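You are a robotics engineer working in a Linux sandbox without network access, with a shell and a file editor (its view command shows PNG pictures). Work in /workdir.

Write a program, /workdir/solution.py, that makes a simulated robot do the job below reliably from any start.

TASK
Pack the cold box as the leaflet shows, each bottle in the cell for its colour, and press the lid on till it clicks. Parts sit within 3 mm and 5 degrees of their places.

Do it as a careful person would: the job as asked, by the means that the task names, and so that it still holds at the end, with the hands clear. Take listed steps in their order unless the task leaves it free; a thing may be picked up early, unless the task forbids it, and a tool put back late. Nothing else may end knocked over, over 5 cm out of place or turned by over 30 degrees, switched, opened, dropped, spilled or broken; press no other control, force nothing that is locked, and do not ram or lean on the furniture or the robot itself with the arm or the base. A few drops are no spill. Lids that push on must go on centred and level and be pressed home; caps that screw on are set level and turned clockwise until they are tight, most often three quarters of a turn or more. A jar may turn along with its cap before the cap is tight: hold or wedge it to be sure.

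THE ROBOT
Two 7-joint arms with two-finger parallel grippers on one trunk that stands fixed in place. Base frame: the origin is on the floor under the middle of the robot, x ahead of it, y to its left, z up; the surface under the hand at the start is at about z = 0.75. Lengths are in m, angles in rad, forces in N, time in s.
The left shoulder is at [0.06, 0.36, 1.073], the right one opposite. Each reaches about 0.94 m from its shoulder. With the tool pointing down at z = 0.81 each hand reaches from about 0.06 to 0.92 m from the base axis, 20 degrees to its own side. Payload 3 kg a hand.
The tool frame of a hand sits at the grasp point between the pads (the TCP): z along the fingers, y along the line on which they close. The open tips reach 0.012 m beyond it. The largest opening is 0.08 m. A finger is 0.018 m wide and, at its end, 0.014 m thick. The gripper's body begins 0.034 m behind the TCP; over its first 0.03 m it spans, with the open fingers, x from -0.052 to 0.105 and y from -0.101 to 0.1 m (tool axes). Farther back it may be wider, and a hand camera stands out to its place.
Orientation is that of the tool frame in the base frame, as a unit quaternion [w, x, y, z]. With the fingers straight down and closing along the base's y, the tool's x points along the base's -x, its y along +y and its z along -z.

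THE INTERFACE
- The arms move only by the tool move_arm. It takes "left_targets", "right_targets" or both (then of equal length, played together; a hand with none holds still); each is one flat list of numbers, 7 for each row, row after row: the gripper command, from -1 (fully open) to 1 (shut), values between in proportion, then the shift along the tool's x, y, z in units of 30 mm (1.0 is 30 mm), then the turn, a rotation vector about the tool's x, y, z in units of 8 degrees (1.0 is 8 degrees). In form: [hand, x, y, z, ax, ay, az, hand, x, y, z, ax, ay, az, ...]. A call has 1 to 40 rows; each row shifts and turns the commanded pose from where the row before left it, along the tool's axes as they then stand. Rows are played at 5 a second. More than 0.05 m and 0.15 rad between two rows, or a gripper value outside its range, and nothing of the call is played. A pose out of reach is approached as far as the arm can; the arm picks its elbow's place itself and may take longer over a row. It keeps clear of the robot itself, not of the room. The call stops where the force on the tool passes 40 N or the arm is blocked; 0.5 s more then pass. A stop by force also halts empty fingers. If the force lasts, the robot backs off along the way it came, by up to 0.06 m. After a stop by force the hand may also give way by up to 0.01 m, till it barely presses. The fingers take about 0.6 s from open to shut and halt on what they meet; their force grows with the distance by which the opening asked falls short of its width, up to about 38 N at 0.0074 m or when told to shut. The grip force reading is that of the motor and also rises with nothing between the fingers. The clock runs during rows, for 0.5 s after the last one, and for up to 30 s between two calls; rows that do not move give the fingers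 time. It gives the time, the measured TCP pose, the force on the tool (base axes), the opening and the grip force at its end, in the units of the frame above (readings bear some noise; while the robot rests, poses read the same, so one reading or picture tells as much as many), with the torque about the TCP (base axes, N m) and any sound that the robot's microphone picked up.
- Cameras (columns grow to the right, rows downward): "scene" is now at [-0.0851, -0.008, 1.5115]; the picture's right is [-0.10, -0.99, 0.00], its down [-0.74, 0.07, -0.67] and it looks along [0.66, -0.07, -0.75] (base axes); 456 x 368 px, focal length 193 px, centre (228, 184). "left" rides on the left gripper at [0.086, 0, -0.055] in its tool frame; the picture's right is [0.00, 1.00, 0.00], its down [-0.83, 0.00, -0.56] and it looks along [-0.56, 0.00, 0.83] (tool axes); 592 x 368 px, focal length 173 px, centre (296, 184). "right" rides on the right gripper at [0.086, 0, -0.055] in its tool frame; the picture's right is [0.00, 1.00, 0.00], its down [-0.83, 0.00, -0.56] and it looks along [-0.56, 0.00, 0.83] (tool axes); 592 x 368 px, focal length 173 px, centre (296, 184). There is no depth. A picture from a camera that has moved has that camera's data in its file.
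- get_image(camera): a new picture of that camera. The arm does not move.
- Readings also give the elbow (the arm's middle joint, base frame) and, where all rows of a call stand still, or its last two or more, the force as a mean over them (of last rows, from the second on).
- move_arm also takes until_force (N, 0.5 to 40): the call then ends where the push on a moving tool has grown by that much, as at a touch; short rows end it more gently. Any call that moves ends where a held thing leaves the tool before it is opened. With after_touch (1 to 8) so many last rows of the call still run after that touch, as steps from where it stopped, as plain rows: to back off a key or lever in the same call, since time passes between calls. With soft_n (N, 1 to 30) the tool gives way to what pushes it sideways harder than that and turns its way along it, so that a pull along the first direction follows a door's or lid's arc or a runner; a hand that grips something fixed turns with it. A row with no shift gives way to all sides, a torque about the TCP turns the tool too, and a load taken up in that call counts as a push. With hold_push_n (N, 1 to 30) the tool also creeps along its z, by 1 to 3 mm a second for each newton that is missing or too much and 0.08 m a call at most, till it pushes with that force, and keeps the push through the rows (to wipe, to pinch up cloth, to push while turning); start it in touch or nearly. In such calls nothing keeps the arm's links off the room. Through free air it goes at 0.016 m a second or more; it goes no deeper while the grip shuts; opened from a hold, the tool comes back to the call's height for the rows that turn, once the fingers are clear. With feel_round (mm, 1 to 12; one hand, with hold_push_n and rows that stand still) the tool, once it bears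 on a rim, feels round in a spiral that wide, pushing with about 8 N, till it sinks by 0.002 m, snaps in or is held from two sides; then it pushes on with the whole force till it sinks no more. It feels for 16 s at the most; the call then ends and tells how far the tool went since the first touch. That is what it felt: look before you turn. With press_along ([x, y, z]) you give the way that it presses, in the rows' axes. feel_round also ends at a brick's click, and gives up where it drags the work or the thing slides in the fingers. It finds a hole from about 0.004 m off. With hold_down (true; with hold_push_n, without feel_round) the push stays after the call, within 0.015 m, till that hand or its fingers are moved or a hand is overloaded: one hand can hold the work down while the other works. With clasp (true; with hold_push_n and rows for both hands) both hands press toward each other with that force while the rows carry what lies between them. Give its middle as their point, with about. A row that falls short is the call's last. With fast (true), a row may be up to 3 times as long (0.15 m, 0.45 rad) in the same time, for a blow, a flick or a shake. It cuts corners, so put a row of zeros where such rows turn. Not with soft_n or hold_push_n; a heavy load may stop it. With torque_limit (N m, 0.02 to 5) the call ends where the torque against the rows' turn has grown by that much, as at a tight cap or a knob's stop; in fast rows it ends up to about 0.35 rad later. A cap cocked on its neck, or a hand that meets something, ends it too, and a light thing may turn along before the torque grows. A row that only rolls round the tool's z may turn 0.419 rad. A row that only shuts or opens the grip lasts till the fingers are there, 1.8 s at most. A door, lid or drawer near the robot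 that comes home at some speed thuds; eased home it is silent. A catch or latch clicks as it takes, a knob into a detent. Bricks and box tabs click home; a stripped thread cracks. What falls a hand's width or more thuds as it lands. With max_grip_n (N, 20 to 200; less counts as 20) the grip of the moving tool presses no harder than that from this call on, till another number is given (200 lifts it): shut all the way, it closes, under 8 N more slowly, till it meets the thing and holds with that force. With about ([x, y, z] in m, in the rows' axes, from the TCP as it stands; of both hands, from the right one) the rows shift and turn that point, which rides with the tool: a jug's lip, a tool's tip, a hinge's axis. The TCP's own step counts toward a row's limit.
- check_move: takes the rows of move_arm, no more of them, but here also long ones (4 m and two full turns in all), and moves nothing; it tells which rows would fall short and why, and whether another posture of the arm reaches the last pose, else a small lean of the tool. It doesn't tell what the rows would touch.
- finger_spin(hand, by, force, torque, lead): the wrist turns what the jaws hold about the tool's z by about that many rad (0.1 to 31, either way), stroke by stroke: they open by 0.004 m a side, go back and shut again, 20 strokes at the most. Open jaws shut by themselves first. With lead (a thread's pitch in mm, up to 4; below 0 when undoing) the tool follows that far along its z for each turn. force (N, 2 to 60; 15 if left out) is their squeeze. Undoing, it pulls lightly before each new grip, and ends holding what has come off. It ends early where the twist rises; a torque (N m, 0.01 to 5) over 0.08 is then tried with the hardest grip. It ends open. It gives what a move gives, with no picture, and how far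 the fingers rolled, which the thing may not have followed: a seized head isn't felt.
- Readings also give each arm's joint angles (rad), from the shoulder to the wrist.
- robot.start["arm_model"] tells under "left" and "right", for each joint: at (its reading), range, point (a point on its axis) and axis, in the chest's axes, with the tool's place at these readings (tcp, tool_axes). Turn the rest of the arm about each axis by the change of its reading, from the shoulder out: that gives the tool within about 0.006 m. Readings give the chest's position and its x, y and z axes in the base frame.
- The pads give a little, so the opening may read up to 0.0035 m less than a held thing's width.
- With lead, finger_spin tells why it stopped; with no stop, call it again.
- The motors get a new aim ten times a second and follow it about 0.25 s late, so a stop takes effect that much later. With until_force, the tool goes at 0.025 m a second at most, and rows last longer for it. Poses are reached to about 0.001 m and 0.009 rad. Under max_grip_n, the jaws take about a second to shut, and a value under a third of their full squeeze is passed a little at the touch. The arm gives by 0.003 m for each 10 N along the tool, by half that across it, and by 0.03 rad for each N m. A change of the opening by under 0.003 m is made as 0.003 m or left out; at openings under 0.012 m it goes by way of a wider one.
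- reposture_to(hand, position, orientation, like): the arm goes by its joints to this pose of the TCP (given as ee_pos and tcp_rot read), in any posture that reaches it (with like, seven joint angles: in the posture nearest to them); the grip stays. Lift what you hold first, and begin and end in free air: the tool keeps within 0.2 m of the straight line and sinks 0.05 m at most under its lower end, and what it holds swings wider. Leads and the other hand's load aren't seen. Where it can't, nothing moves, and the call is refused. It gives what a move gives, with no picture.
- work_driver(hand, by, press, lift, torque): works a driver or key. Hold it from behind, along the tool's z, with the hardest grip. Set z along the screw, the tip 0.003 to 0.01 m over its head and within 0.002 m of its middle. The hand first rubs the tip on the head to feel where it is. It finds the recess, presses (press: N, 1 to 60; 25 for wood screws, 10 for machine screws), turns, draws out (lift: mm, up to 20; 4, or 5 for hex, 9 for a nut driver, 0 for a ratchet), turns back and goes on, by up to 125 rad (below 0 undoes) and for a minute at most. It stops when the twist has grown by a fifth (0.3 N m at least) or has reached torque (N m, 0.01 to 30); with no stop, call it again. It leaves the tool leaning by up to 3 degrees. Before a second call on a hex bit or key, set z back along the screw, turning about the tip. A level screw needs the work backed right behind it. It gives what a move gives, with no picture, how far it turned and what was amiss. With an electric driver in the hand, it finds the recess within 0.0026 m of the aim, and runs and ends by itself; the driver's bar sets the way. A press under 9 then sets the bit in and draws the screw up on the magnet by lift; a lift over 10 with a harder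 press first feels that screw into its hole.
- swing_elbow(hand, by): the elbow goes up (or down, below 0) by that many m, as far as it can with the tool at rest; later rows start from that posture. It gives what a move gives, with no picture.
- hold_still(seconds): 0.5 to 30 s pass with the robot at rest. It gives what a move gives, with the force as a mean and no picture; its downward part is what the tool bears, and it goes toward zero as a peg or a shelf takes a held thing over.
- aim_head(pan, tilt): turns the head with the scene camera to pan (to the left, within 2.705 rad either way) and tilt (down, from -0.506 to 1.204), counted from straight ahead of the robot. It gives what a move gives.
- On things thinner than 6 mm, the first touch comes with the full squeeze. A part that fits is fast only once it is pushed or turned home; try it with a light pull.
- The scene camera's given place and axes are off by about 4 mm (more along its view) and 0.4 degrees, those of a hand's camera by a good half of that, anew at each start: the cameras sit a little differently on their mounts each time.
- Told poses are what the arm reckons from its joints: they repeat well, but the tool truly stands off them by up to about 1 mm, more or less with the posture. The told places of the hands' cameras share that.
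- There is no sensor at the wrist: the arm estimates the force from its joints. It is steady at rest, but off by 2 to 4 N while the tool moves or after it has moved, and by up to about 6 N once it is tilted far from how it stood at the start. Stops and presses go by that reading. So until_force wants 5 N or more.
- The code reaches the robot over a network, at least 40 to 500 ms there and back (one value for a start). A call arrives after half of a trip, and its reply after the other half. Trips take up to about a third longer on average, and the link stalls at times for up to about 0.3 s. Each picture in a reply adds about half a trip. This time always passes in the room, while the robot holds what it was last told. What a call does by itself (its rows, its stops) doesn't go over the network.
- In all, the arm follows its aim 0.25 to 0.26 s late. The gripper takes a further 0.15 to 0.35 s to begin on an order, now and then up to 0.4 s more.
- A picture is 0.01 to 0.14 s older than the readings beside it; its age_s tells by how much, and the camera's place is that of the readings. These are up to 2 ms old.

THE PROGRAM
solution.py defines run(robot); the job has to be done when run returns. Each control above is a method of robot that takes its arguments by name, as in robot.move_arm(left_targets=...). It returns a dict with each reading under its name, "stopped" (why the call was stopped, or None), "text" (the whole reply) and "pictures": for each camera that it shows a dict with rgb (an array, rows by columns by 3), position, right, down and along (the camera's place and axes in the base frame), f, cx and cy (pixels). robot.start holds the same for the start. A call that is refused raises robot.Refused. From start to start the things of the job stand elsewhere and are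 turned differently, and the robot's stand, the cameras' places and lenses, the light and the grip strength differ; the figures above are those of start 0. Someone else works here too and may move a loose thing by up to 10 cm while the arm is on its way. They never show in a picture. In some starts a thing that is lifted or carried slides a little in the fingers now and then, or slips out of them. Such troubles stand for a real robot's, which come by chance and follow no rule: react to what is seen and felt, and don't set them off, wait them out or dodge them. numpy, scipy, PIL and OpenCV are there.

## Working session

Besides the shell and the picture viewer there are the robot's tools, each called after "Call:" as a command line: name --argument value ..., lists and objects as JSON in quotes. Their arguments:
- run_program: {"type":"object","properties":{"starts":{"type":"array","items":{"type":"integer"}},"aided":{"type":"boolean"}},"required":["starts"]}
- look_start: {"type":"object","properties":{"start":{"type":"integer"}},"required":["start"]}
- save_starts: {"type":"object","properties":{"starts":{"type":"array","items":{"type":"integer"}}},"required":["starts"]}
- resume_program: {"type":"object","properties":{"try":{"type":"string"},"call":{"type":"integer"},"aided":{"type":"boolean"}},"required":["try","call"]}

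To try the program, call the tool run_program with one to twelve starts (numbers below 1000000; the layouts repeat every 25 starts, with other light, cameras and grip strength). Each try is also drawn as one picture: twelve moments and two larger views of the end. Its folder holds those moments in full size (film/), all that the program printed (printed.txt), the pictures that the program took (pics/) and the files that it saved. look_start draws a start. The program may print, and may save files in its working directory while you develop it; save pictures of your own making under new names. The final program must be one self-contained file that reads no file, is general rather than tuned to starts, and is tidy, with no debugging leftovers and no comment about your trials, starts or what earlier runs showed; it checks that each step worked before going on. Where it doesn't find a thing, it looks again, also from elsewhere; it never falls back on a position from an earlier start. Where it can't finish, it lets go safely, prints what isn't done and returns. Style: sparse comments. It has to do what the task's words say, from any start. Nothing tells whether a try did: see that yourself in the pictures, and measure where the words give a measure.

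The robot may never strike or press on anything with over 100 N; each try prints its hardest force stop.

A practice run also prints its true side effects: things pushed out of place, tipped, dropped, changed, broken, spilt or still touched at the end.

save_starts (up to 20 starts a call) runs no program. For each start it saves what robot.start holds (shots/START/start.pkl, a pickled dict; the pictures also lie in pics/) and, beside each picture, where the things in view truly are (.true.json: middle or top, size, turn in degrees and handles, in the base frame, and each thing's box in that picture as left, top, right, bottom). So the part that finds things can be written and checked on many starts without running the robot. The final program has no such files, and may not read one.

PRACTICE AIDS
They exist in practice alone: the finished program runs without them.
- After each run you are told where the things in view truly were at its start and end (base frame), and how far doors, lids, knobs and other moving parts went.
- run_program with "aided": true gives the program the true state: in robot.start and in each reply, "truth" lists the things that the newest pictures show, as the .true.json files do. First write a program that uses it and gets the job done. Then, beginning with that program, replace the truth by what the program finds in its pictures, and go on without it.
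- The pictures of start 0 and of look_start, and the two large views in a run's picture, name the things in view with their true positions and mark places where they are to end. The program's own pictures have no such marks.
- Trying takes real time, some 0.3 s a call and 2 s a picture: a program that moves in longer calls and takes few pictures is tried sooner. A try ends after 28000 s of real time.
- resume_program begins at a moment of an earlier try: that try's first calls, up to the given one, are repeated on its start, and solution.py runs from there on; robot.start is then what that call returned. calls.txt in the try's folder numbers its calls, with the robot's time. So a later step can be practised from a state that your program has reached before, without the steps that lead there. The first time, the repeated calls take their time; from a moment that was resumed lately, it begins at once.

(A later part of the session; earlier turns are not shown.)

```bash
cd /workdir/dev; cat p5_find.py
```

```text
# ---------------------------------------------------------------- finding things

def in_sight(view, points, things):
    """The pixels of points, and which of them are in the picture with none of the things in the way."""
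    pixels = view.project(points)
    seen = View.sample(view.usable, pixels) > 0.99
    for thing in solid(things):
        if seen.any():
            seen[seen] = ~hidden(view.eye[:3, 3], points[seen], thing.solids(), -0.001)
    return pixels, seen


def shows_colour(view, thing, at, others):
    """How much of what the view has of a bottle, were it there, is in its colour. Other things pass."""
    if thing.kind != 'bottle':
        return 1.0
    pixels, seen = in_sight(view, carry(at, BOTTLE_CORE[BOTTLE_CORE[:, 2] > 0.06]), others)
    return View.sample(view.colours(pale=0.88)[thing.colour], pixels)[seen].mean() if seen.any() else 1.0


def calibrate(box, views, things):
    """Learns a hand camera's mount from its views of the box, and returns the fit of the box."""
    camera = views[0].camera
    camera.mount, camera.known = np.eye(4), False
    spread = (0.008, 0.008, 0.003, 0.002, 0.002, 0.015)
    guess = max((Fit(box.shape, box.at, spread, [v], things) for v in views), key=lambda f: f.match).at
    apart = []
    for view in views:
        fit = best_fit(box.shape, [guess, box.at], spread, [view], things)
        apart.append(fit.at @ inv(view.eye @ twist(fit.x[12:18]) @ inv(view.eye) @ fit.at) @ fit.at)
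    guess = flat(*guess[:2, 3], TABLE + BOARD_THICK, yaw_of(guess))
    for height in (0.02, 0.0006):
        fit = Fit(box.shape, guess, (0.01, 0.01, height, 0.001, 0.001, 0.03), views, things, apart=apart)
        dev('calib', height, fit.match, fit.x[2] * 1e3, fit.x[6:12] * 1e3)  #DEV
        camera.mount, apart = fit.mount, [fit.at] * len(views)
        if abs(fit.moved[2]) > 0.006:
            break
    camera.known = True
    learn_white(camera, box, views)
    return fit


def learn_white(camera, box, views):
    """Takes the camera's colour cast from the white box."""
    rim = np.vstack([np.linspace(a, b, 20) for a, b in outline(0.122, 0.0545, RIM)])
    shades = []
    for view in views:
        pixels, seen = in_sight(view, carry(box.at, rim), [])
        shades += [s for s in View.sample(view.rgb, pixels)[seen] if s.min() > 25 and s.max() < 245]
    if len(shades) > 10:
        white = np.median(shades / np.mean(shades, axis=1, keepdims=True), axis=0)
        camera.gains = np.clip(1 / white, 0.75, 1.3).astype(np.float32)


def edge_picture(view, slack):
    """For each of eight directions, where the picture has an edge that runs so, give or take some pixels."""
    smooth = cv2.GaussianBlur(view.rgb, (0, 0), 0.7)
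    gx, gy = (cv2.Sobel(smooth, -1, *order, scale=1 / 8) for order in ((1, 0), (0, 1)))
    xx, yy, xy = (gx * gx).sum(2), (gy * gy).sum(2), (gx * gy).sum(2)
    strength = ramp(np.hypot(xx - yy, 2 * xy) ** 0.25, 1.0, 2.4) * view.usable
    runs = np.arctan2(2 * xy, xx - yy) / 2 + np.pi / 2
    layers = [strength * ramp(np.abs(wrap(2 * (runs - k * np.pi / 8))) / 2, 0.4, 0.25) for k in range(8)]
    layers = np.stack([cv2.GaussianBlur(cv2.dilate(layer.astype(np.float32), np.ones((slack, slack))), (0, 0), 1.2)
                       for layer in layers], 2)
    return layers - 0.7 * layers.mean(2, keepdims=True)


def search_edges(lines, face, colour, plane, z, yaws, views, count, allowed):
    """The places on the plane where the views best show these lines, and this colour at the face's points."""
    lines = np.array(lines, float)
    pieces = np.maximum(1, np.linalg.norm(lines[:, 1] - lines[:, 0], axis=1) // 0.04).astype(int)
    points = np.vstack([np.linspace(a, b, 2 * n + 1)[1::2] for (a, b), n in zip(lines, pieces)])
    ways = np.repeat(unit(lines[:, 1] - lines[:, 0]), pieces, axis=0)
    cells = plane.points(z)[allowed]
    total, shown, coloured, looked = np.zeros((4, len(yaws), len(cells)))
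    for view in views:
        picture, tint, eye = edge_picture(view, 5), view.colours()[colour], inv(view.eye)
        origins = carry(eye, cells).astype(np.float32)[:, None]
        for k, yaw in enumerate(yaws):
            axes = (eye @ plane.frame @ flat(0, 0, 0, yaw))[:3, :3].T
            local = origins + (np.vstack([points, face]) @ axes).astype(np.float32)
            col, row = np.moveaxis(np.clip(view.pixels(local), 0, view.size - 1).astype(int), -1, 0)
            n, along = len(points), (ways @ axes).astype(np.float32)
            run = along[:, :2] * local[:, :n, 2:] - local[:, :n, :2] * along[:, 2:]
            layer = np.round(np.arctan2(run[..., 1], run[..., 0]) * 8 / np.pi).astype(int) % 8
            total[k] += picture[row[:, :n], col[:, :n], layer].mean(1)
            shown[k] += view.usable[row[:, :n], col[:, :n]].mean(1)
            coloured[k] += tint[row[:, n:], col[:, n:]].mean(1)
            looked[k] += view.usable[row[:, n:], col[:, n:]].mean(1)
    scores = np.full((len(yaws), *allowed.shape), -9.0)
    scores[:, allowed] = total / (shown + 0.5) + 0.6 * coloured / (looked + 0.5)
    return [T for _, T in plane.peaks(scores, yaws, z, count, 0.025)]


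def find_leaflet(board, views, things):
    plane, shape = Plane(board.at, -0.6, 0.7, 0.1, 0.45, 0.012), SHAPES['leaflet']
    face = carry(SLANT, np.insert(patch(-0.19, 0.19, -0.14, 0.14, 0.093), 2, 0, axis=1))
    guesses = search_edges(shape.lines, face, 'white', plane, -BOARD_THICK, np.radians(np.arange(-24, 25, 4)), views, 4,
                           np.ones(plane.x.shape, bool))
    return best_fit(shape, guesses, (0.012, 0.012, 0.002, 0.015, 0.003, 0.04), views, things)


# Where the leaflet's two bottle steps draw the left, middle and right bottle: across and up the sheet.
DRAWN_ROWS = ((1, ((-0.065, -0.016), (-0.0515, -0.019), (-0.038, -0.022))),
              (-1, ((0.0345, -0.023), (0.048, -0.026), (0.061, -0.029))))


def read_leaflet(leaflet, view):
    """The bottles as (column, row, colour) in the leaflet's order; None where that isn't clear."""
    maps, cells = view.colours(pale=0.83), []
    spot, shifts = patch(-0.003, 0.003, -0.005, 0.005, 0.001), patch(-0.005, 0.005, -0.005, 0.005, 0.001)
    for row, drawn in DRAWN_ROWS:
        points = shifts[:, None, None] + np.array(drawn)[:, None] + spot
        pixels = view.project(carry(leaflet.at @ SLANT, np.insert(points, 2, 0, axis=3)))
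        shares = np.stack([View.sample(maps[c], pixels).mean(2) for c in FLAVOURS], 2)
        ranked = np.sort(shares, axis=2)
        lead = ranked[..., -1] - ranked[..., -2]
        best = lead.sum(1).argmax()
        dev('read', shifts[best] * 1e3, lead[best] * 10)  #DEV
        if lead[best].min() < 0.3:
            return None
        cells += [(column, row, FLAVOURS[k]) for column, k in zip((-1, 0, 1), shares[best].argmax(1))]
    return cells


def find_lid(board, views, things):
    plane = Plane(board.at, -0.55, 0.55, -0.25, 0.2, 0.008)
    allowed = (np.abs(plane.x) > 0.19) | (np.abs(plane.y) > 0.12)
    for view in views:
        allowed &= View.sample(view.usable, view.project(plane.points(LID_BODY))) > 0
    if not allowed.any():
        return None
    lines = outline(0.1342, 0.0666, LID_BODY) + outline(0.1342, 0.0666, 0) + outline(0.0444, 0.0126, LID_TOP)
    face = np.insert(patch(-0.11, 0.11, -0.045, 0.045, 0.044), 2, LID_BODY, axis=1)
    guesses = search_edges(lines, face, 'white', plane, 0, np.radians(np.arange(0, 180, 5)), views, 5, allowed)
    return best_fit(SHAPES['lid'], guesses, (0.01, 0.01, 0.004, 0.03, 0.03, 0.08), views, things)


def support(board, point):
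    """The height of the box's floor, the board or the table at a point, in the box frame."""
    x, y, _ = np.moveaxis(carry(inv(board.at), point), -1, 0)
    x0, x1, y0, y1 = BOARD_SPAN
    in_box, on_board = (np.abs(x) < 0.118) & (np.abs(y) < 0.0505), (x > x0) & (x < x1) & (y > y0) & (y < y1)
    return np.select([in_box, on_board], [FLOOR, 0], -BOARD_THICK)


def levelled(T):
    """The same pose of a round thing, spun so that its y axis is level."""
    axis = T[:3, 2]
    return pose(T[:3, 3], turn([0, 0, np.arctan2(axis[1], axis[0])]) @ turn([0, tilt_of(T), 0]))


PRINT = np.array([(x, y, z) for x, z in patch(-0.03, 0.03, 0.047, 0.059, 0.003) for y in (-0.01, 0.01)])


def print_up(T, views, things):
    """The same pose of an ice pack, with the edge that lies nearer to its print counted as its top."""
    lead, things = 0, things + [Thing('ice pack', T)]
    for view in views:
        paleness = view.rgb.min(2) / (view.rgb.max(2) + 1)
        (upper, seen), (lower, also_seen) = (in_sight(view, carry(P, PRINT), things) for P in (T, T @ UPENDED))
        lead += (View.sample(paleness, upper) - View.sample(paleness, lower))[seen & also_seen].sum()
    dev('print', lead)  #DEV
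    return T if lead + T[2, 2] > 0 else T @ UPENDED


BOTTLE_CORE = np.array([(0, 0, z) for z in (0.008, 0.025, 0.045, 0.062, 0.075, 0.086)]
                       + [(r * np.cos(a), r * np.sin(a), z) for r, z in ((0.015, 0.01), (0.015, 0.055), (0.009, 0.085))
                          for a in np.arange(4) * np.pi / 2])


def colour_volumes(plane, heights, views, things):
    """For each bottle colour, how well all views agree that a cell is filled with it."""
    points = np.stack([plane.points(z) for z in heights]).reshape(-1, 3)
    maps = [view.colours() for view in views]
    pixels = [view.project(points) for view in views]
    votes = {c: np.array([View.sample(m[c], p) for m, p in zip(maps, pixels)]) for c in (*FLAVOURS, 'white')}
    coloured = sum(votes[c] for c in FLAVOURS)
    likely = coloured.sum(0) > 0.9
    seen = np.zeros(coloured.shape, bool)
    seen[:, likely] = [in_sight(view, points[likely], things)[1] for view in views]
    volumes = {}
    for colour in FLAVOURS:
        weight = seen * np.clip(1 - 0.7 * (coloured - votes[colour]) - 0.4 * votes['white'], 0, 1)
        volumes[colour] = ((weight * votes[colour]).sum(0) / (weight.sum(0) + 0.4)).reshape(-1, *plane.x.shape)
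    return volumes


def find_bottles(board, views, things, wanted):
    """Bottles of the wanted colours that stand, lean or lie among the other things, the clearest first."""
    plane = Plane(board.at, -0.6, 0.7, -0.27, 0.25, 0.006)
    heights = np.arange(-0.006, 0.1, plane.cell)
    volumes = colour_volumes(plane, heights, views, things)
    stances = [np.eye(3)] + [turn([0, 0, yaw]) @ turn([0, tilt, 0]) for tilt in np.radians((25, 38, 50, 63, 76, 90))
                             for yaw in np.arange(24) * np.pi / 12]
    shape, corner = SHAPES['bottle'], np.array([plane.x[0, 0], plane.y[0, 0], heights[0]])
    cells = np.stack(np.meshgrid(heights, plane.y[:, 0], plane.x[0], indexing='ij')[::-1], -1)
    wanted, found = list(wanted), []

    def candidates(colour):
        volume, props = volumes[colour], solid(things + found)
        rows, cols = np.nonzero(volume[2:10].max(0) > 0.4)
        spots = np.c_[plane.x[rows, cols], plane.y[rows, cols], np.zeros(len(rows))]
        options = []
        for axes in stances if len(spots) else []:
            feet = spots - axes @ shape.middle
            feet[:, 2] = support(board, carry(board.at, feet * 0.5 + spots * 0.5)) + 0.0211 * np.hypot(*axes[:2, 2])
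            index = np.round((feet[:, None] + BOTTLE_CORE @ axes.T - corner) / plane.cell).astype(int)[..., ::-1]
            scores = volume[tuple(np.moveaxis(np.clip(index, 0, np.array(volume.shape) - 1), -1, 0))].mean(1)
            if 0.1 < axes[2, 2] < 1:
                cap_room = gaps(carry(board.at, feet + 0.08 * axes[:, 2]), props)
                scores *= 1 - 0.4 * ramp(np.abs(cap_room - 0.018), 0.007, 0.014)
            options.append((scores.max(), board.at @ pose(feet[scores.argmax()], axes)))
        return sorted(options, key=lambda o: -o[0])

    while wanted:
        colour, options = max(((c, candidates(c)) for c in set(wanted)), key=lambda o: o[1][0][0] if o[1] else 0)
        if not options or options[0][0] < 0.22:
            break
        middle, guesses = carry(options[0][1], shape.middle), []
        for score, T in options:
            if (score > 0.7 * options[0][0] and np.linalg.norm(carry(T, shape.middle) - middle) < 0.045
                    and all(T[:3, 2] @ other[:3, 2] < 0.96 for other in guesses)):
                guesses.append(T)
        fit = None
        for guess in guesses[:8]:
            other = fit_bottle(guess, board, views, things + found, 0.005)
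            fit = other if fit is None or other.merit > fit.merit else fit
            if fit.match > 0.8:
                break
        bottle = Thing('bottle', fit.at, colour)
        dev('bottle', colour, options[0][0], fit.match, carry(inv(board.at), bottle.middle()) * 1e3, np.degrees(tilt_of(fit.at)))  #DEV
        local = carry(inv(inv(board.at) @ fit.at), cells) - shape.middle
        for volume in volumes.values():
            volume[(np.hypot(local[..., 0], local[..., 1]) < 0.026) & (np.abs(local[..., 2]) < 0.052)] = 0
        if fit.match > max(0.4, 0.98 - 1.2 * options[0][0]):
            found.append(bottle)
            wanted.remove(colour)
    return found


def fit_bottle(guess, board, views, things, spread):
    """Fits a loose bottle, which stands on the board or the table unless it clearly lies or leans on something."""
    shape = SHAPES['bottle']
    if tilt_of(guess) > 0.15:
        fit = Fit(shape, guess, (spread, spread, spread, 25 * spread, 25 * spread, 0), views, things)
        if tilt_of(fit.at) > 0.2:
            room = gaps(carry(fit.at, shape.hull), solid(things))
            unsteady = max(abs(room[shape.hull[:, 2] < 0.03].min()), abs(room[shape.hull[:, 2] > 0.045].min()))
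            dev('   steady', unsteady * 1e3, fit.match, fit.merit, np.degrees(tilt_of(fit.at)))  #DEV
            fit.merit -= 0.2 * fit.count * ramp(unsteady, 0.004, 0.014)
            fit.at = levelled(fit.at)
            return fit
        guess = fit.at
    x, y, _ = carry(inv(board.at), carry(guess, shape.middle))
    standing = board.at @ flat(x, y, support(board, guess[:3, 3]))
    return Fit(shape, standing, (spread, spread, 0.001, 0.01, 0.01, 0), views, things)


def silhouette_search(shape, middle, views, masks, things):
    """The pose near a point in which the shape's bounding block covers most of the colour and little else."""
    random, half = np.random.default_rng(0), np.ptp(shape.hull, axis=0) / 2
    sheaves = []
    for view, mask in zip(views, masks):
        eye = view.eye[:3, 3]
        across = np.linalg.svd((middle - eye)[None])[2][1:]
        grid = patch(-0.075, 0.075, -0.075, 0.075, 0.003 + half.min() / 8)
        spots = middle + 0.03 * unit(eye - middle) + grid @ across
        pixels, seen = in_sight(view, spots, things)
        votes = View.sample(mask, pixels)
        counted = (votes > 0) | (votes < 0) & seen
        sheaves.append((eye, (spots - eye)[counted].astype(np.float32), votes[counted]))

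    def score(places, axes):
        total = 0
        for eye, rays, votes in sheaves:
            start = np.einsum('nij,ni->nj', axes, eye - places).astype(np.float32)[..., None]
            slow = 1 / (axes.transpose(0, 2, 1).astype(np.float32) @ rays.T + 1e-9)
            cross, depth = -start * slow, half[:, None].astype(np.float32) * np.abs(slow)
            total = total + ((cross - depth).max(1) < (cross + depth).min(1)) @ votes
        return total

    places, axes = middle + 0.012 * random.normal(size=(900, 3)), Rotation.random(900, random_state=0).as_matrix()
    for size, kept in zip(np.geomspace(1, 0.08, 12), np.geomspace(30, 1, 12).astype(int)):
        best = np.tile(np.argsort(-score(places, axes))[:kept], 240 // kept)
        steps = size * random.normal(size=(len(best), 6)) * (np.arange(len(best)) >= kept)[:, None]
        places, axes = places[best] + 0.009 * steps[:, :3], axes[best] @ turn(0.25 * steps[:, 3:])
    return pose(places[0], axes[0]) @ pose(-shape.middle)


def find_fallen(thing, board, views, things):
    """The fit of an ice pack, a bottle or the logger that may have come to rest in any way; or None."""
    shape, masks = thing.shape, []
    for view in views:
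        maps = view.colours()
        masks.append(2 * cv2.morphologyEx(maps[thing.colour], cv2.MORPH_CLOSE, np.ones((3, 3))) - view.usable)
        if thing.kind == 'bottle':
            masks[-1] += 0.7 * maps['white']
        for twin in (t for t in things if t.name == thing.name):
            pixels, seen = in_sight(view, carry(twin.at, shape.hull), [t for t in things if t is not twin])
            if seen.any():
                cv2.fillConvexPoly(masks[-1], cv2.convexHull(pixels[seen].round().astype(np.int32)), 0)
    plane, heights = Plane(board.at, -0.6, 0.7, -0.27, 0.25, 0.006), np.arange(0, 0.15, 0.006)
    points = np.stack([plane.points(z) for z in heights])
    votes = np.array([View.sample(mask, view.project(points)) for view, mask in zip(views, masks)])
    likely = np.maximum(votes, 0).sum(0) > 1.2
    votes = votes[:, likely] * [in_sight(view, points[likely], things)[1] for view in views]
    volume = np.zeros(likely.shape)
    volume[likely] = np.maximum(0, votes.sum(0) / (np.abs(votes).sum(0) + 0.7)) ** 3
    volume = gaussian_filter(volume, 3, mode='constant')
    if not volume.any():
        return None
    T = silhouette_search(shape, points.reshape(-1, 3)[volume.argmax()], views, masks, things)
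    quarters = (0, 2) if isinstance(shape, Round) else (0, 1)
    guesses = [T @ pose(shape.middle, turn([0, k * np.pi / 2, 0])) @ pose(-shape.middle) for k in quarters]
    fit = best_fit(shape, guesses, (0.004, 0.004, 0.005, 0.08, 0.08, 0.06), views, things)
    fit = Fit(shape, fit.at, (0.002, 0.002, 0.002, 0.03, 0.03, 0.03), views, things)
    fit.at = levelled(fit.at) if isinstance(shape, Round) else print_up(fit.at, views, things)
    return fit
```

```bash
cd /workdir/dev; cat p7_hand.py
```

```text
# ---------------------------------------------------------------- handling

class Fitting:
    """How a part goes in: the heights over its place where it gets tight, how far to sway it there
    (along, across and round), the height under which it can't fall over any more, and its angle at the rim."""

    def __init__(self, spots, sway, guided, askew=0):
        self.spots, self.sway, self.guided, self.askew = spots, np.array(sway), guided, askew


FITTINGS = {'long divider': Fitting((0.044, 0.0385), (0.0013, 0.0012, 0.02), 0.037),
            'short divider': Fitting((0.068, 0.055, 0.028), (0.0013, 0.0007, 0), 0.023, askew=0.36),
            'ice pack': Fitting((0.067, 0.043), (0.0012, 0.0012, 0), 0.02),
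            'logger': Fitting((0.044,), (0.0012, 0.0012, 0), 0.02),
            'bottle': Fitting((0.066,), (0.0012, 0.0012, 0), 0.015),
            'lid': Fitting((0.018, 0.010), (0.002, 0.002, 0), 0.0065)}
CLICK_FORCE = 35
CENTRED = (0.0017, 0.0017, 0.002, 0.0022, 0.0025)  # how far off its place a bottle may be left, try by try
OVER_CAPS = 0.058  # the height over its seat at which the lid clears the packed bottles


def descent(T, depth, step):
    return [raised(T, -d) for d in np.linspace(0, depth, int(np.ceil(depth / step)) + 1)[1:]]


def threading(start, end, spots, sway, gently=0.008):
    """Legs of offsets (x, y, z, yaw) that lead a part down to its place, swaying it at the tight spots."""
    def straight(high, low, step):
        return [(0, 0, h, 0) for h in np.linspace(high, low, int(np.ceil(max(0, high - low) / step)) + 1)[1:]]

    legs = []
    for spot in (s for s in spots if start > s > end):
        depths = np.linspace(-0.0008, 0.005, 31)
        sizes = np.interp(depths, (0, 0.0012, 0.004, 0.005), (0, 1, 1, 0))[:, None]
        waves = sizes * sway * np.sin(2 * np.pi * np.arange(len(depths))[:, None] / (13, 7.5, 10))
        legs += [straight(start, spot + 0.001, 0.003), list(np.insert(waves, 2, spot - depths, axis=1))]
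        start = spot - depths[-1]
    slow = min(start, end + gently)
    return legs + [straight(start, slow, 0.004) + straight(slow, end, 0.0016)]


def tight_spots(stuck, known):
    """Where to sway a part that has stuck at some height."""
    return (stuck + 0.001, *(spot for spot in known if spot < stuck - 0.005))


def slewing(start, rim, angle):
    """Offsets that lead a card past the rim at an angle, where it has room to spare, and straighten it inside."""
    heights = np.interp(range(1, 21), (3, 8, 20), (start, rim - 0.004, rim - 0.0085))
    yaws = np.interp(range(1, 21), (0, 3, 8, 20), (0, angle, angle, 0))
    return [(0, 0, height, yaw) for height, yaw in zip(heights, yaws)]


def clearly_better(fit, than):
    return fit.merit > than.merit + 0.08 * than.count + 3


def is_squashed(arm):
    """The foam lid gives in the fingers, and can't be measured till it has its shape again."""
    return arm.load.kind == 'lid' and arm.opening < arm.grips.width - 0.002


class Handler(Bench):
    """Picks things up, carries them and puts them down."""

    def side_view(self, arm, thing, slant):
        headings = yaw_of(thing.at) + np.array([0.5, -0.5]) * np.pi
        heading = headings[np.cos(headings - arm.bearing(thing.middle())).argmax()]
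        return self.look(arm, thing.middle(), 0.17 if 'divider' in thing.kind else 0.22, heading, slant)

    def refit(self, thing, views):
        """Measures a resting thing anew; it has to be about where it was thought to be."""
        others = self.others(thing)
        if thing.kind == 'bottle':
            fit, far = (fit_bottle(thing.at, self.board, views, others, spread) for spread in (0.002, 0.008))
        else:
            spread = ((0.003, 0.003, 0.001, 0.01, 0.01, 0.02) if thing.kind == 'lid'
                      else (0.002, 0.0015, 0.0007, 0.02, 0.01, 0.012))
            fit, far = (Fit(thing.shape, thing.at, k * np.array(spread), views, others) for k in (1, 4))
        dev('refit', thing.name, np.array(fit.matches) * 100, fit.count, fit.moved * 1e3, fit.merit, far.merit, shows_colour(views[-1], thing, fit.at, others))  #DEV
        fit = far if clearly_better(far, fit) else fit
        if fit.matches[-1] < 0.55 or shows_colour(views[-1], thing, fit.at, others) < 0.4:
            raise Trouble(f'the {thing.name} is not where it was')
        thing.at = fit.at

    def reach_down(self, arm, grasp):
        """Lowers the open hand to the grasp, or backs off if something is in the way. Tells whether it got there."""
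        arm.move(raised(grasp, HOVER - 0.008))
        arm.feel(descent(arm.aim, HOVER - 0.008, 0.005), 2)
        if arm.reply['stopped'] or arm.short_of(grasp, 0.002): dev('DESC', untwist(inv(grasp) @ arm.at) * 1e3, arm.force, arm.reply['stopped']); self.snap(arm)  #DEV
        if arm.short_of(grasp, 0.005):
            arm.move(raised(arm.at, HOVER))
            return False
        return True

    def take_hold(self, plan):
        arm, thing = plan.arm, plan.thing
        arm.jaws(0)
        local = inv(thing.at) @ arm.at
        pitch = np.arctan2(local[0, 2], -local[2, 2])
        arm.hold = arm.first_hold = inv(pose(local[:3, 3] * (1, 0, 1), tool_axes(0, pitch)))
        dev('shut', arm.opening * 1e3, arm.reply[arm.side + '_finger_force'], local[:3, 3] * 1e3)  #DEV
        arm.load, arm.grips, arm.origin = thing, plan.grips, thing.at

    def pick(self, plan):
        arm, thing, grips = plan.arm, plan.thing, plan.grips
        self.get_ready(arm)
        if arm.is_contorted():
            self.park(arm)
        arm.width = grips.width + 2 * grips.gape
        loaded = np.vstack([hand_points(grips.width), carry(inv(plan.style), thing.shape.hull)])
        take, put = plan.grasp(), plan.target @ plan.style
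        if not find_route(arm, raised(take, 0.05), raised(put, 0.085), loaded, self.others(thing)):
            arm.shunned += [take, put]
            raise Trouble(f'no free way for the {thing.name}')
        views = [] if isinstance(thing.shape, Round) else self.side_view(arm, thing, 0.7)
        for _ in range(2):
            before = plan.grasp()
            self.travel(arm, raised(before, HOVER))
            self.refit(thing, views + [self.snap(arm)])
            plan.face(before)
            grasp = plan.grasp()
            if np.linalg.norm(grasp[:3, 3] - before[:3, 3]) < 0.01:
                break
        grasp = roomiest(grasp, hand_points(arm.width), self.things)
        if clearance([grasp], hand_points(arm.width), self.things) < -0.001:
            arm.shunned.append(grasp)
            raise Trouble(f'no room for the fingers at the {thing.name}')
        if not self.reach_down(arm, grasp):
            arm.shunned.append(grasp)
            raise Trouble(f'the fingers did not get down to the {thing.name}')
        thing.at = thing.at @ plan.spin
        self.take_hold(plan)
        if not grips.holds(arm.opening):
            raise Trouble(f'the fingers missed the {thing.name}')
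        stopped = arm.play([raised(arm.aim, h) for h in (0.005, 0.015, 0.03, 0.05)])
        if stopped or not grips.holds(arm.opening):
            raise Trouble(f'the {thing.name} did not come up')

    def scoop(self, plan):
        """Takes up a fallen ice pack."""
        arm, pack = plan.arm, plan.thing
        self.get_ready(arm)
        arm.width = plan.width
        views = self.side_view(arm, pack, 0.7)
        self.travel(arm, plan.approach()[0])
        self.refit(pack, views + [self.snap(arm)])
        way = plan.approach()
        arm.move(way[0])
        arm.feel(way, 2)
        dev('under', untwist(inv(way[-1]) @ arm.at) * 1e3, arm.force); self.snap(arm); dev_pack(self)  #DEV
        if arm.short_of(way[-1], 0.004):
            arm.shunned.append(way[-1])
            arm.move(way[0])
            raise Trouble('the fingers did not get round the edge of the ice pack')
        arm.jaws(0)
        dev('shut', arm.opening * 1e3, arm.force); self.snap(arm); dev_pack(self)  #DEV
        arm.load, arm.grips, arm.origin = pack, plan.grips, plan.target
        arm.hold = arm.first_hold = inv(plan.style)
        stopped = arm.move(raised(arm.aim, 0.03 + 0.06 * plan.attack), step=0.004)
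        dev('up', arm.opening * 1e3, arm.force); self.snap(arm); dev_pack(self)  #DEV
        if stopped or not plan.grips.holds(arm.opening):
            raise Trouble('the ice pack did not come up')

    def gauge(self, arm):
        """Measures how the load sits in the fingers. Returns the view."""
        thing, grips = arm.load, arm.grips
        if not grips.holds(arm.opening):
            raise Trouble(f'the {thing.name} has left the fingers')
        view = self.snap(arm)
        if is_squashed(arm):
            return view
        fit, far = (Fit(thing.shape, view.tool @ arm.first_hold, (shift, 0.0007, shift, 0.005, pitch, 0.005),
                        [view], self.others(thing), jitter=0, pivot=inv(arm.first_hold)[:3, 3])
                    for shift, pitch in (grips.settling, (0.004, 0.08) if any(grips.settling) else (0, 0)))
        dev('gauge', fit.match, fit.count, fit.moved * 1e3, fit.merit, 'far', far.merit, far.moved * 1e3, arm.opening * 1e3)  #DEV
        if clearly_better(far, fit) and far.match > 0.5:
            fit, arm.first_hold = far, inv(view.tool) @ far.at
        arm.hold = inv(view.tool) @ fit.at if fit.match > 0.5 else arm.first_hold
        thing.at = view.tool @ arm.hold
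        return view

    def refit_box(self, views):
        """Measures the box as this posture of the arm sees it."""
        spread = (0.0015, 0.0015, 0.001, 0.003, 0.003, 0.005)
        fit = Fit(self.box.shape, self.board.at, spread, views, self.others(self.box), jitter=0)
        if fit.match > 0.5 and fit.count > 80:
            self.box.at = fit.at

    def let_go(self, arm, at, room=LET_GO):
        thing = arm.load
        arm.jaws(max(0.012, arm.grips.width + 2 * room))
        arm.load, thing.at = None, at
        arm.play([raised(arm.aim, h) for h in (0.006, 0.015, 0.03, HOVER)])

    def free_places(self, thing, stances=None):
        """Places on the board where the thing may be put, the near and roomy ones first."""
        stances = stances or STANDING[:1 if thing.kind == 'bottle' else None]
        around = self.others(thing, self.board)
        if thing.kind in HOLDER_SIZE:
            holders = [self.place_of(x, y, 0, yaw) for kind, x, y, yaw in HOLDERS if kind == thing.kind]
            return [T for T in holders if gap(carry(T, thing.shape.hull), around) > 0.002]
        places, corners = [], thing.shape.hull.max(0) * [(1, 1, 0), (1, -1, 0), (-1, 1, 0), (-1, -1, 0)]
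        for (x, y), stance in itertools.product(patch(-0.35, 0.35, -0.16, 0.05, 0.035), stances):
            T = self.place_of(x, y) @ stance
            points = carry(T, thing.shape.hull)
            foot = points[points[:, 2] < T[2, 3] + 0.001]
            room = min(gap(points, around), 4 * gap(foot + 0.012 * UP, [self.board]) - 0.005)
            if room > 0.012 and np.sum(support(self.board, carry(T, corners)) == 0) > 1:
                places.append((np.linalg.norm(T[:3, 3] - thing.at[:3, 3]) - 20 * min(room, 0.035), T))
        return [T for _, T in sorted(places, key=lambda p: p[0])]

    def resting_place(self, arm):
        """Where the load can be put by: a bottle on a free place, anything else where it came from."""
        if arm.load.kind == 'bottle':
            others, points = self.others(arm.load), hand_points(WIDE)
            for spot in self.free_places(arm.load)[:20]:
                places = spot @ np.array(arm.grips.spins)
                costs = arm.effort(places @ inv(arm.hold))
                for k in np.argsort(costs)[:np.isfinite(costs).sum()]:
                    tool = places[k] @ inv(arm.hold)
                    if clearance([tool], points, others) > 0.004 and self.route(arm, raised(tool, 0.04)):
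                        return places[k]
        return arm.origin

    def set_down(self, arm, place):
        """Lowers the load onto a place or into a holder till it touches, and lets go."""
        kind, top = arm.load.kind, 0.03
        spots = rims = HOLDER_SIZE[kind][2:] if kind in HOLDER_SIZE else ()
        self.travel(arm, raised(place, 0.04) @ inv(arm.hold))
        for attempt, sway in enumerate((0.0012, -0.0024, 0.004) if rims else (0, 0)):
            self.gauge(arm)
            tool = place @ inv(arm.hold)
            arm.move(raised(tool, top))
            for leg in threading(top, -0.008, spots, np.array([sway, sway, 0]), gently=0.016):
                if arm.feel([shifted(tool, step[:3]) for step in leg], (5 if 'divider' in kind else 2) * attempt):
                    break
            height = arm.at[2, 3] - tool[2, 3]
            dev('set', height * 1e3, arm.force)  #DEV
            if height < (0.02 if kind == 'lid' else 0.009):
                return self.let_go(arm, place, 0.006)
            top, spots = max(top, height + 0.01), rims and tight_spots(height, rims)
            arm.move(raised(tool, top))
        raise Trouble(f'something is in the way of the {arm.load.name}')

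    def free_hand(self, arm):
        """After a mishap: puts the load back where it came from, or opens the empty fingers."""
        arm.rest()
        if arm.grips.holds(arm.opening):
            self.snap(arm); dev_tru(self, arm.load, inv(self.box.at) @ arm.at @ arm.hold)  #DEV
            self.set_down(arm, self.resting_place(arm))
        else:
            arm.move(raised(arm.aim, 0.02), until_force=10)
            self.let_go(arm, arm.origin, arm.grips.gape)

    def insert(self, plan, cell):
        """Puts the load into its cell, given in the box frame."""
        arm, thing, fitting = plan.arm, plan.thing, FITTINGS[plan.thing.kind]
        is_lid, aside = thing.kind == 'lid', 0.0
        if 'divider' in thing.kind:  # one that had hung by an end is aimed away from that end
            aside = np.clip(0.01 * (inv(self.box.at @ cell) @ arm.origin)[0, 2], -0.001, 0.001)

        def tool(x, y, height, yaw=0.0):
            return self.box.at @ cell @ flat(x + aside, y, height, yaw) @ inv(arm.hold)

        def measure():
            view = self.gauge(arm)
            if not is_lid:
                self.refit_box([view])

        def offset():
            return inv(self.box.at @ cell) @ arm.at @ arm.hold

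        top, end = fitting.spots[0] + 0.006, plan.drop or -0.002
        spots = () if thing.kind == 'bottle' else fitting.spots
        self.travel(arm, tool(0, 0, OVER_CAPS if is_lid else top + 0.008))
        for height in np.arange(OVER_CAPS, top, -0.004)[1:]:
            if is_squashed(arm):
                arm.move(tool(0, 0, height))
        measure()
        for attempt, wider in enumerate((1, -1.3, 1.8, -2.4, 3, -1)):
            arm.move(tool(0, 0, top))
            measure()
            dev_tru(self, thing, cell)  #DEV
            arm.move(tool(0, 0, top))
            sway = (np.sign(wider) if is_lid else wider) * fitting.sway
            legs = threading(top, end, spots, sway)
            if fitting.askew and top > fitting.spots[0]:
                angle = min((fitting.askew, -fitting.askew), key=lambda yaw: arm.solve([tool(0, 0, top, yaw)])[1][0])
                entry = slewing(top, fitting.spots[0], angle)
                legs = [entry, *threading(entry[-1][2], end, spots, sway)]
            for leg in legs:
                if arm.feel([tool(*step) for step in leg], attempt // 2):
                    break
            if not plan.grips.holds(arm.opening):
                break
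            height = offset()[2, 3]
            dev('down', offset()[:3, 3] * 1e3, arm.force, arm.reply['stopped'] is not None)  #DEV
            if is_lid:
                self.gauge(arm)
                slope = offset()[2, 0]
                dev('slope', slope * 1e3, offset()[:3, 3] * 1e3); dev_tru(self, thing, cell)  #DEV
                if height < fitting.guided and abs(slope) < 0.012 and self.press_home(arm):
                    break
                aside += 0.002 * np.clip(slope / 0.012, -1, 1)
            elif height < (fitting.guided if attempt > 1 or 'divider' in thing.kind else plan.drop + 0.004):
                break
            else:
                self.snap(arm); dev_tru(self, thing, cell)  #DEV
                top, spots = height + 0.006, tight_spots(height, fitting.spots)
        else:
            arm.move(tool(0, 0, OVER_CAPS if is_lid else fitting.spots[0] + 0.02))
            raise Trouble(f'the {thing.name} does not go in')
        self.let_go(arm, self.box.at @ cell)

    def press_home(self, arm):
        """Presses down firmly, and tells whether it clicked."""
        arm.heard = ''
        arm.play(descent(arm.aim, 0.03, 0.001), until_force=CLICK_FORCE)
        dev('press', arm.force, arm.heard)  #DEV
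        return 'snap' in arm.heard or 'click' in arm.heard

    def inspect(self, plan):
        """How far the highest end of a part that was put in stands over its place."""
        arm, thing = plan.arm, plan.thing
        views = [self.snap(arm)]
        if 'divider' in thing.kind or thing.kind == 'lid':
            views += self.side_view(arm, thing, 0.5 if 'divider' in thing.kind else 1.0)
        fit = Fit(thing.shape, thing.at, (0.001, 0.001, 0.008, 0.02, 0.04, 0.01), views, self.others(thing))
        if 'divider' in thing.kind and fit.match < 0.8:
            hung = [thing.at @ pose((0, 0, 0.022), turn([0, slope, 0])) for slope in (0, 0.28, -0.28)]
            other = best_fit(thing.shape, hung, (0.003, 0.002, 0.004, 0.04, 0.03, 0.015), views, self.others(thing))
            dev('hung', other.match, other.merit, fit.merit)  #DEV
            fit = other if clearly_better(other, fit) and other.match > fit.match else fit
        dev('check', thing.name, fit.match, fit.count, fit.moved * 1e3, fit.doubt * 1e3, shows_colour(views[0], thing, fit.at, self.others(thing))); dev_tru(self, thing, inv(self.box.at) @ thing.at)  #DEV
        if fit.match < 0.4:
            raise Trouble(f'the {thing.name} is not seen in its place')
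        ends = np.array([(s * thing.shape.hull[:, 0].max(), 0, 0) for s in (1, -1)])
        doubt = np.hypot(fit.doubt[2], ends[0, 0] * fit.doubt[4])
        return carry(inv(thing.at) @ fit.at, ends)[:, 2].max() - 2 * doubt, fit.at

    def centre(self, plan, cell, nudges=()):
        """Takes a bottle that was put in by its cap again and shifts it, while it stands off its place.

        The nudges are places along the box, counted from that of the bottle, by way of which it goes.
        """
        arm, bottle = plan.arm, plan.thing
        for slack in CENTRED:
            view = self.snap(arm)
            self.refit_box([view])
            place = self.box.at @ cell
            fit = Fit(bottle.shape, place, (0.003, 0.003, 0.0003, 0.002, 0.002, 0), [view], self.others(bottle), 0)
            x, y, _ = carry(inv(place) @ fit.at, bottle.shape.middle)
            dev('centre', fit.match, np.array([x, y]) * 1e3); dev_tru(self, bottle, cell)  #DEV
            bottle.at = place @ flat(x, y)
            if np.hypot(x, y) < slack and not nudges:
                return
            grasp = raised(bottle.at, plan.drop) @ plan.style
            if not self.reach_down(arm, roomiest(grasp, hand_points(arm.width), self.things)):
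                break
            self.take_hold(plan)
            tool = raised(place @ inv(arm.hold), 0.004)
            detour, nudges = [shifted(tool, nudge * self.box.at[:3, 0]) for nudge in np.repeat(nudges, 4)], ()
            arm.feel([raised(arm.aim, 0.003), *detour, *descent(tool, 0.005, 0.001)])
            dev('shifted', (inv(place) @ arm.at @ arm.hold)[:3, 3] * 1e3, arm.force, arm.reply['stopped'] is not None)  #DEV
            self.let_go(arm, place)
        print(f'The {bottle.name} may stand off the middle of its cell.')

    def push_down(self, plan, force):
        """Presses on a part in its place with shut fingertips."""
        arm, thing = plan.arm, plan.thing
        tips = pose((plan.style[0, 3], 0.006, thing.shape.height + 0.012), plan.style[:3, :3])
        arm.width = 0
        self.travel(arm, raised(thing.at @ tips, 0.04))
        arm.play(descent(arm.aim, 0.044 + 0.0004 * force, 0.0015), until_force=force)
        arm.move(raised(arm.at, 0.04))
```

```bash
cd /workdir/dev; cat p4_move.py
```

```text
# ---------------------------------------------------------------- getting about

SIGHT = np.arccos(EYE[2, 2])


def clearance(poses, points, things):
    return gap(np.vstack([carry(T, points) for T in poses]), things)


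def arm_clearance(arm, poses, things):
    """How far the forearm and wrist stay from the things; -1 where a pose is out of reach."""
    q, cost = arm.solve(poses)
    if not np.isfinite(cost).all():
        return -1
    middles, radii = arm.links(q)
    return gap(middles, things + [arm.keep_out], radii)


def find_route(arm, start, goal, points, things):
    """Stops that lead the hand, given as points with its load, to the goal: above loose things where it can."""
    ends = [(T[:3, 3], arm_clearance(arm, [T], things)) for T in (start, goal)]
    marginal = [place for place, room in ends if room == -1]
    end_rooms = [(T, clearance([T], points, things) - 0.001) for T in (start, goal)]
    arm_room = min([0.02] + [room - 0.003 for _, room in ends if room > -1])

    def room_due(T):
        """Close by an end, and straight over it, the hand may be as near to things as it is there."""
        return min(0.02, *(room + max(0, np.abs(T - end)[:2].max() - 0.01) / 3 for end, room in end_rooms))

    def lifted(T, level):
        return raised(T, max(0, TABLE + level - carry(T, points)[:, 2].min()))

    def eased(T, by):
        out = (T[:3, 3] - arm.shoulder) * (1, 1, 0)
        return shifted(T, unit(out) * np.clip(0.48 - np.linalg.norm(out), -by, by))

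    routes = [(-1 if np.allclose(start[:2], goal[:2], atol=0.02) else 6, [goal])]
    for by, level in itertools.product((0, 0.08, 0.2), (0.075, 0.115, 0.15, 0.2, 0.27, 0.34)):
        a, b = lifted(start, level), lifted(goal, level)
        a2, b2, cost = eased(a, by), eased(b, by), 5 * by + (3 * level if level > 0.1 else 3)
        routes.append((cost, [a, a2, b2, b, goal]))
        routes.append((cost + 0.5, [a, a2, pose(a2[:3, 3], b[:3, :3]), b2, b, goal]))
        routes.append((cost + 0.6, [a, a2, pose(b2[:3, 3], a[:3, :3]), b2, b, goal]))
        if by:
            routes += [(cost + 1, [a, a2, b2, goal]), (cost + 1.1, [a2, b2, b, goal]), (cost + 2, [a2, b2, goal])]
    best = (np.inf, None)
    for cost, route in sorted(routes, key=lambda r: r[0]):
        if cost >= best[0]:
            break
        stops = [b for a, b in zip([start] + route, route) if not np.allclose(a, b, atol=1e-3)] or [goal]
        poses = [T for a, b in zip([start] + stops, stops) for T in arm.between(a, b, 0.02)]
        inner = [T for T in poses[::-2] if all(np.linalg.norm(T[:3, 3] - place) > 0.04 for place in marginal)]
        spare = arm_clearance(arm, inner, things) if inner else arm_room
        if spare >= min(arm_room, 0.004):
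            rooms = gaps(np.vstack([carry(T, points) for T in poses]), things).reshape(len(poses), -1).min(1)
            due = np.array([room_due(T) for T in poses])
            cost += 200 * max(0, *(due - rooms)) + 100 * max(0, arm_room - spare)
            if (rooms >= np.minimum(due, 0.006)).all() and cost < best[0]:
                best = (cost, stops)
    return best[1]


def viewpoints(arm, target, distance, heading, slant):
    """Tool poses whose camera sees the target about so, the best first. Slant is counted from above."""
    poses, costs = [], []
    for aside, steeper, farther, under in itertools.product(
            (0, 0.3, -0.3, 0.6, -0.6, 1.0, -1.0, 1.5, -1.5), (0, 0.2, -0.2, -0.45), (1, 1.2, 1.5), (0, 0.2, 0.4)):
        angle = slant - steeper
        sight = turn([0, 0, heading + aside]) @ (np.sin(angle), 0, -np.cos(angle))
        pitch = angle - SIGHT + under
        axes = tool_axes(heading + aside, pitch)
        poses.append(pose(target - distance * farther * sight - axes @ EYE[:3, 3], axes))
        costs.append((aside / 0.6) ** 2 + (steeper / 0.3) ** 2 + ((farther - 1) / 0.25) ** 2 + (pitch / 0.5) ** 2
                     + (under / 0.6) ** 2)
    costs = np.array(costs) + arm.solve(poses)[1]
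    return [poses[k] for k in np.argsort(costs) if np.isfinite(costs[k])]


# ---------------------------------------------------------------- choosing grips

class Grips:
    """How a kind of part may be taken: its width there, and the TCP's offsets and heights with their costs.

    Settling is how far it shifts and pitches in the closing fingers. Taken at a skew, it swings into line with them.
    Where the fingers come from the side, they may stay back a little.
    """

    def __init__(self, width, offsets, heights, leans, spins=2, drops=(0,), gape=0.007, give=0.004, settling=(0, 0),
                 skews=(0,), backs=()):
        self.width, self.drops, self.gape, self.settling = width, drops, gape, settling
        self.least, self.skews = max(width - give, 0.4 * width), np.radians(skews)
        self.spins = [flat(0, 0, 0, 2 * np.pi * k / spins) for k in range(spins)]
        self.styles = [(pose((side * x, 0, z), tool_axes(0, np.radians(way * lean))) @ pose((0, 0, -back)),
                        x_cost + z_cost + min((lean / 35) ** 2, lean / 30) + (back / 0.007) ** 2)
                       for x, x_cost in offsets for side in ((1, -1) if x else (1,)) for z, z_cost in heights
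                       for lean in leans for way in ((1, -1) if lean else (1,))
                       for back in ((0, *backs) if lean > 30 else (0,))]

    def holds(self, opening):
        return self.least < opening < self.width + 0.003


GRIPS = {
    'long divider': Grips(0.003, [(0, 0), (0.045, 1.5)], [(0.052, 0), (0.055, 0.3), (0.058, 1.0)],
                          (0, 8, 16, 24), drops=(0.028,)),
    'short divider': Grips(0.003, [(0, 0), (0.018, 0.8), (0.027, 1.2)], [(0.052, 0), (0.055, 0.3), (0.058, 1.0)],
                           (0, 10, 20, 30), drops=(0.019,)),
    'ice pack': Grips(0.020, [(0, 0), (0.018, 0.4), (0.03, 1.0)], [(0.0795, 0), (0.082, 0.2)],
                      (0, 10, 20, 30, 40), drops=(0, 0.003, 0.006), settling=(0.0012, 0.025)),
    'logger': Grips(0.0146, [(0, 0), (0.003, 0.1)], [(0.082, 0), (0.085, 0.2)], (0, 12, 24, 36, 50, 63, 76, 90), 24,
                    drops=(0, 0.004, 0.008), settling=(0.0005, 0.008), backs=(0.004, 0.007, 0.01)),
    'bottle': Grips(0.0294, [(0, 0)], [(0.0865, 0)], (0, 12, 24, 36, 45, 54, 63, 72, 81, 90), 24,
                    drops=(0, 0.004), gape=0.009, settling=(0.0012, 0.015), backs=(0.004, 0.007)),
    'lid': Grips(0.0252, [(0, 0), (0.015, 0.3), (0.028, 1.0)], [(0.0655, 0), (0.068, 0.2)], (0, 10, 20, 30, 40, 48),
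                 gape=0.018, give=0.015, settling=(0.001, 0.012), skews=(0, 18, -18, 34, -34)),
}
BY_THE_BODY = Grips(0.0424, [(0, 0)], [(0.05, 0), (0.04, 0.1), (0.03, 0.4), (0.02, 0.8)],
                    (45, 54, 63, 72, 81, 90, 105, 120, 135), 24, settling=(0.002, 0.04), backs=(0.004, 0.008))
IN_THE_CELL = Grips(0.0294, [(0, 0)], [(0.0865, 0)], (0, 12, 24, 36), 24, drops=(0, 0.004), gape=0.004)
STANDING = [flat(0, 0, 0, k * np.pi / 12) for k in range(12)]
LYING = [flat(0, 0, 0.0216, k * np.pi / 4) @ pose((-0.046, 0, 0), turn([0, np.pi / 2, 0])) for k in range(8)]
LET_GO = 0.0035
HOVER = 0.055


class Plan:
    """One carry: the arm, the tool's pose on the part, the part's spin at the pick, and where it is to go."""

    def __init__(self, thing, arm, grips, style, spin, target, drop, cost):
        self.thing, self.arm, self.grips, self.style, self.spin = thing, arm, grips, style, spin
        self.target, self.drop, self.cost = target, drop, cost

    def grasp(self):
        return self.thing.at @ self.spin @ self.style

    def face(self, grasp):
        """Keeps the hand's heading as in this grasp, after a round thing was measured anew."""
        if isinstance(self.thing.shape, Round):
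            self.spin = flat(0, 0, 0, yaw_of(inv(self.thing.at) @ grasp @ inv(self.style)))


def roomiest(grasp, points, things):
    """The grasp, or one slightly off it where that makes room for the hand."""
    changes = np.array(list(itertools.product([0], (0, 2, -2), [0], (0, 25, -25), (0, 35, -35), [0]))) / 1000
    rooms = np.minimum(0.0015, [clearance([grasp @ twist(change)], points, things) for change in changes])
    return grasp @ twist(changes[np.argmax(rooms - 1e-4 * np.count_nonzero(changes, axis=1))])


def plan_carry(thing, targets, arms, things, limit=np.inf, grips=None):
    """The easiest way to take the thing to one of the targets, given as (pose, cost); or None."""
    grips = grips or GRIPS[thing.kind]
    others = [t for t in things if t is not thing]
    wide, narrow = hand_points(grips.width + 2 * grips.gape), hand_points(grips.width + 2 * LET_GO)
    styles = np.array([s for s, _ in grips.styles])
    spins = np.array(grips.spins)
    places = np.array([T @ spin for T, _ in targets for spin in spins])
    place_costs = np.repeat([c for _, c in targets], len(spins))

    def easiest(arm, poses, costs, points, among, least, drops, rise):
        best = (np.inf, None, 0)
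        for k in np.argsort(costs):
            if costs[k] >= best[0]:
                break
            for drop in drops:
                T = raised(poses[k], drop)
                room = clearance([T], points, among)
                if room > least:
                    room = min(room, clearance([raised(T, h) for h in (0.012, 0.03, 0.06)], points, among))
                cost = costs[k] + 70 * (drop - drops[0]) + 100 * max(0, 0.006 - room)
                if room > least and cost < best[0]:
                    room = arm_clearance(arm, [T, raised(T, rise)], among)
                    cost += 100 * max(0, 0.015 - room) + (arm_clearance(arm, [raised(T, 0.1)], []) < 0)
                    if room > -0.008 and cost < best[0]:
                        best = (cost, k, drop)
        return best

    def swings_freely(spin):
        return gap(carry(thing.at @ spin, thing.shape.hull), [t for t in others if t.kind != 'board']) > 0.006

    turns = np.array([[spin @ pose(style[:3, 3]) @ flat(0, 0, 0, skew) @ pose(-style[:3, 3])
                       for skew in grips.skews for spin in spins] for style in styles])
    skews = np.repeat(np.abs(grips.skews), len(spins))
    picks, puts = thing.at @ turns @ styles[:, None], places[None] @ styles[:, None]
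    options = []
    for arm in arms:
        pick_costs = arm.effort(picks) + 4 * skews
        usable = np.isfinite(pick_costs).any(1)
        put_costs = np.full(puts.shape[:2], np.inf)
        put_costs[usable] = arm.effort(puts[usable]) + place_costs
        options += [(cost + pick_costs[i].min() + put_costs[i].min(), i, arm, pick_costs[i], put_costs[i])
                    for i, (_, cost) in enumerate(grips.styles)]
    plan = None
    for bound, i, arm, pick_costs, put_costs in sorted(options, key=lambda o: o[0]):
        if bound >= limit:
            break
        for k in np.flatnonzero(skews):
            if pick_costs[k] < limit and not swings_freely(turns[i, k]):
                pick_costs[k] = np.inf
        pick_cost, j, _ = easiest(arm, picks[i], pick_costs, wide, things, 0.002, (0,), HOVER)
        if j is not None:
            put_cost, k, drop = easiest(arm, puts[i], put_costs, narrow, others, 0.0012, grips.drops, 0.085)
            cost = grips.styles[i][1] + pick_cost + put_cost
            if cost < limit:
                plan, limit = Plan(thing, arm, grips, styles[i], turns[i, j], places[k], drop, cost), cost
    return plan


EDGES = [pose(SHAPES['ice pack'].middle, turn([0, k * np.pi / 2, 0]) @ turn([0, 0, m * np.pi]))
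         for k in range(4) for m in range(2)]
UPENDED = EDGES[4] @ inv(EDGES[0])


def half_across(edge):
    return np.abs(edge[:3, 2]) @ np.ptp(SHAPES['ice pack'].hull, axis=0) / 2


class Scoop:
    """A way to take a fallen ice pack by an edge: pinched at an angle, it swings into line as it is lifted.

    The edge is a frame at the pack's middle, with z pointing out through that edge and y out of the upper face.
    """

    grips = GRIPS['ice pack']

    def __init__(self, thing, edge, offset, pitch, heading, attack, depth):
        reach, pinch = half_across(edge) - 0.005, (0.015 + depth * np.sin(attack)) / np.cos(attack) + 0.005
        corner, rolled = edge @ pose((offset, -0.005, reach)), 0.005 * attack
        in_line = edge @ pose((offset, 0, reach), tool_axes(heading, pitch)) @ pose((0, 0, depth - 0.012))
        self.bite = corner @ pose(axes=turn([-attack, 0, 0])) @ pose((0, pinch / 2 - 0.01, 0)) @ inv(corner) @ in_line
        self.style, self.depth = shifted(in_line, rolled * edge[:3, 2]), max(0.001, depth - rolled)
        self.thing, self.attack, self.width = thing, attack, min(WIDE, pinch + (0.006 if attack else 0.012))
        self.cost = (attack / 0.9) ** 2 + 0.01 / self.depth + (offset / 0.035) ** 2 + (pitch / 0.8) ** 2
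        self.arm = self.target = None

    def grasp(self):
        return self.thing.at @ self.bite

    def approach(self):
        return [self.grasp() @ pose((0, 0, -back)) for back in np.linspace(0.045, 0, 12)]

    def is_free(self, things, others):
        points, way = hand_points(self.width), self.approach()[::-2]
        return (clearance(way[:1], points, others) > 0.0015 and clearance(way, points, things) > 0.001
                and clearance([raised(way[0], h) for h in (0.02, 0.05, 0.08)], points, others) > 0.0015)


def plan_scoop(pack, holders, arms, things):
    """The easiest scoop that stands the pack in one of the holders, upright or else on its side; or None."""
    others = [t for t in things if t is not pack]
    tops = [top for top in EDGES if top[2, 2] > -0.5]
    places = np.array([T @ pose(half_across(top) * UP) @ inv(top) for T in holders for top in tops]).reshape(-1, 4, 4)
    place_costs = np.where(np.abs(places[:, 2, 0]) < 0.5, 0, 3 if abs(pack.at[2, 0]) < 0.9 else np.inf)
    edges = [edge for edge in EDGES if (pack.at @ edge)[2, 1] > -0.3 and (pack.at @ edge)[2, 2] > -0.5]
    scoops = []
    for grip in itertools.product(edges, np.linspace(-0.03, 0.03, 5), np.radians((0, 25, -25, 48, -48)), (0, np.pi)):
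        for attack in np.radians((0, 15, 30, 45, 57, 68)):
            tried = (Scoop(pack, *grip, attack, depth) for depth in (0.02, 0.016, 0.012, 0.009, 0.007))
            scoops += itertools.islice((s for s in tried if s.is_free(things, others)), 1)
    options = []
    for arm in arms if scoops else []:
        for scoop, cost in zip(scoops, arm.effort(np.array([s.grasp() for s in scoops]))):
            options.append((scoop.cost + cost, scoop, arm))
    best, limit = None, np.inf
    for cost, scoop, arm in sorted(options, key=lambda o: o[0]):
        if cost < limit and arm_clearance(arm, scoop.approach()[::5] + [raised(scoop.grasp(), 0.08)], others) > 0:
            puts = places @ scoop.style
            lever = np.linalg.norm((puts[:, :3, 3] - places[:, :3] @ (*pack.shape.middle, 1))[:, :2], axis=1)
            totals = cost + place_costs + arm.effort(puts) + 0.3 * lever / scoop.depth
            for total, place, put in zip(totals, places, puts):
                if (total < limit and clearance([put], hand_points(0.034), others) > 0.004
                        and arm_clearance(arm, [put, raised(put, 0.05)], others) > 0):
                    best, limit, scoop.arm, scoop.target = scoop, total, arm, place
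    return best
```

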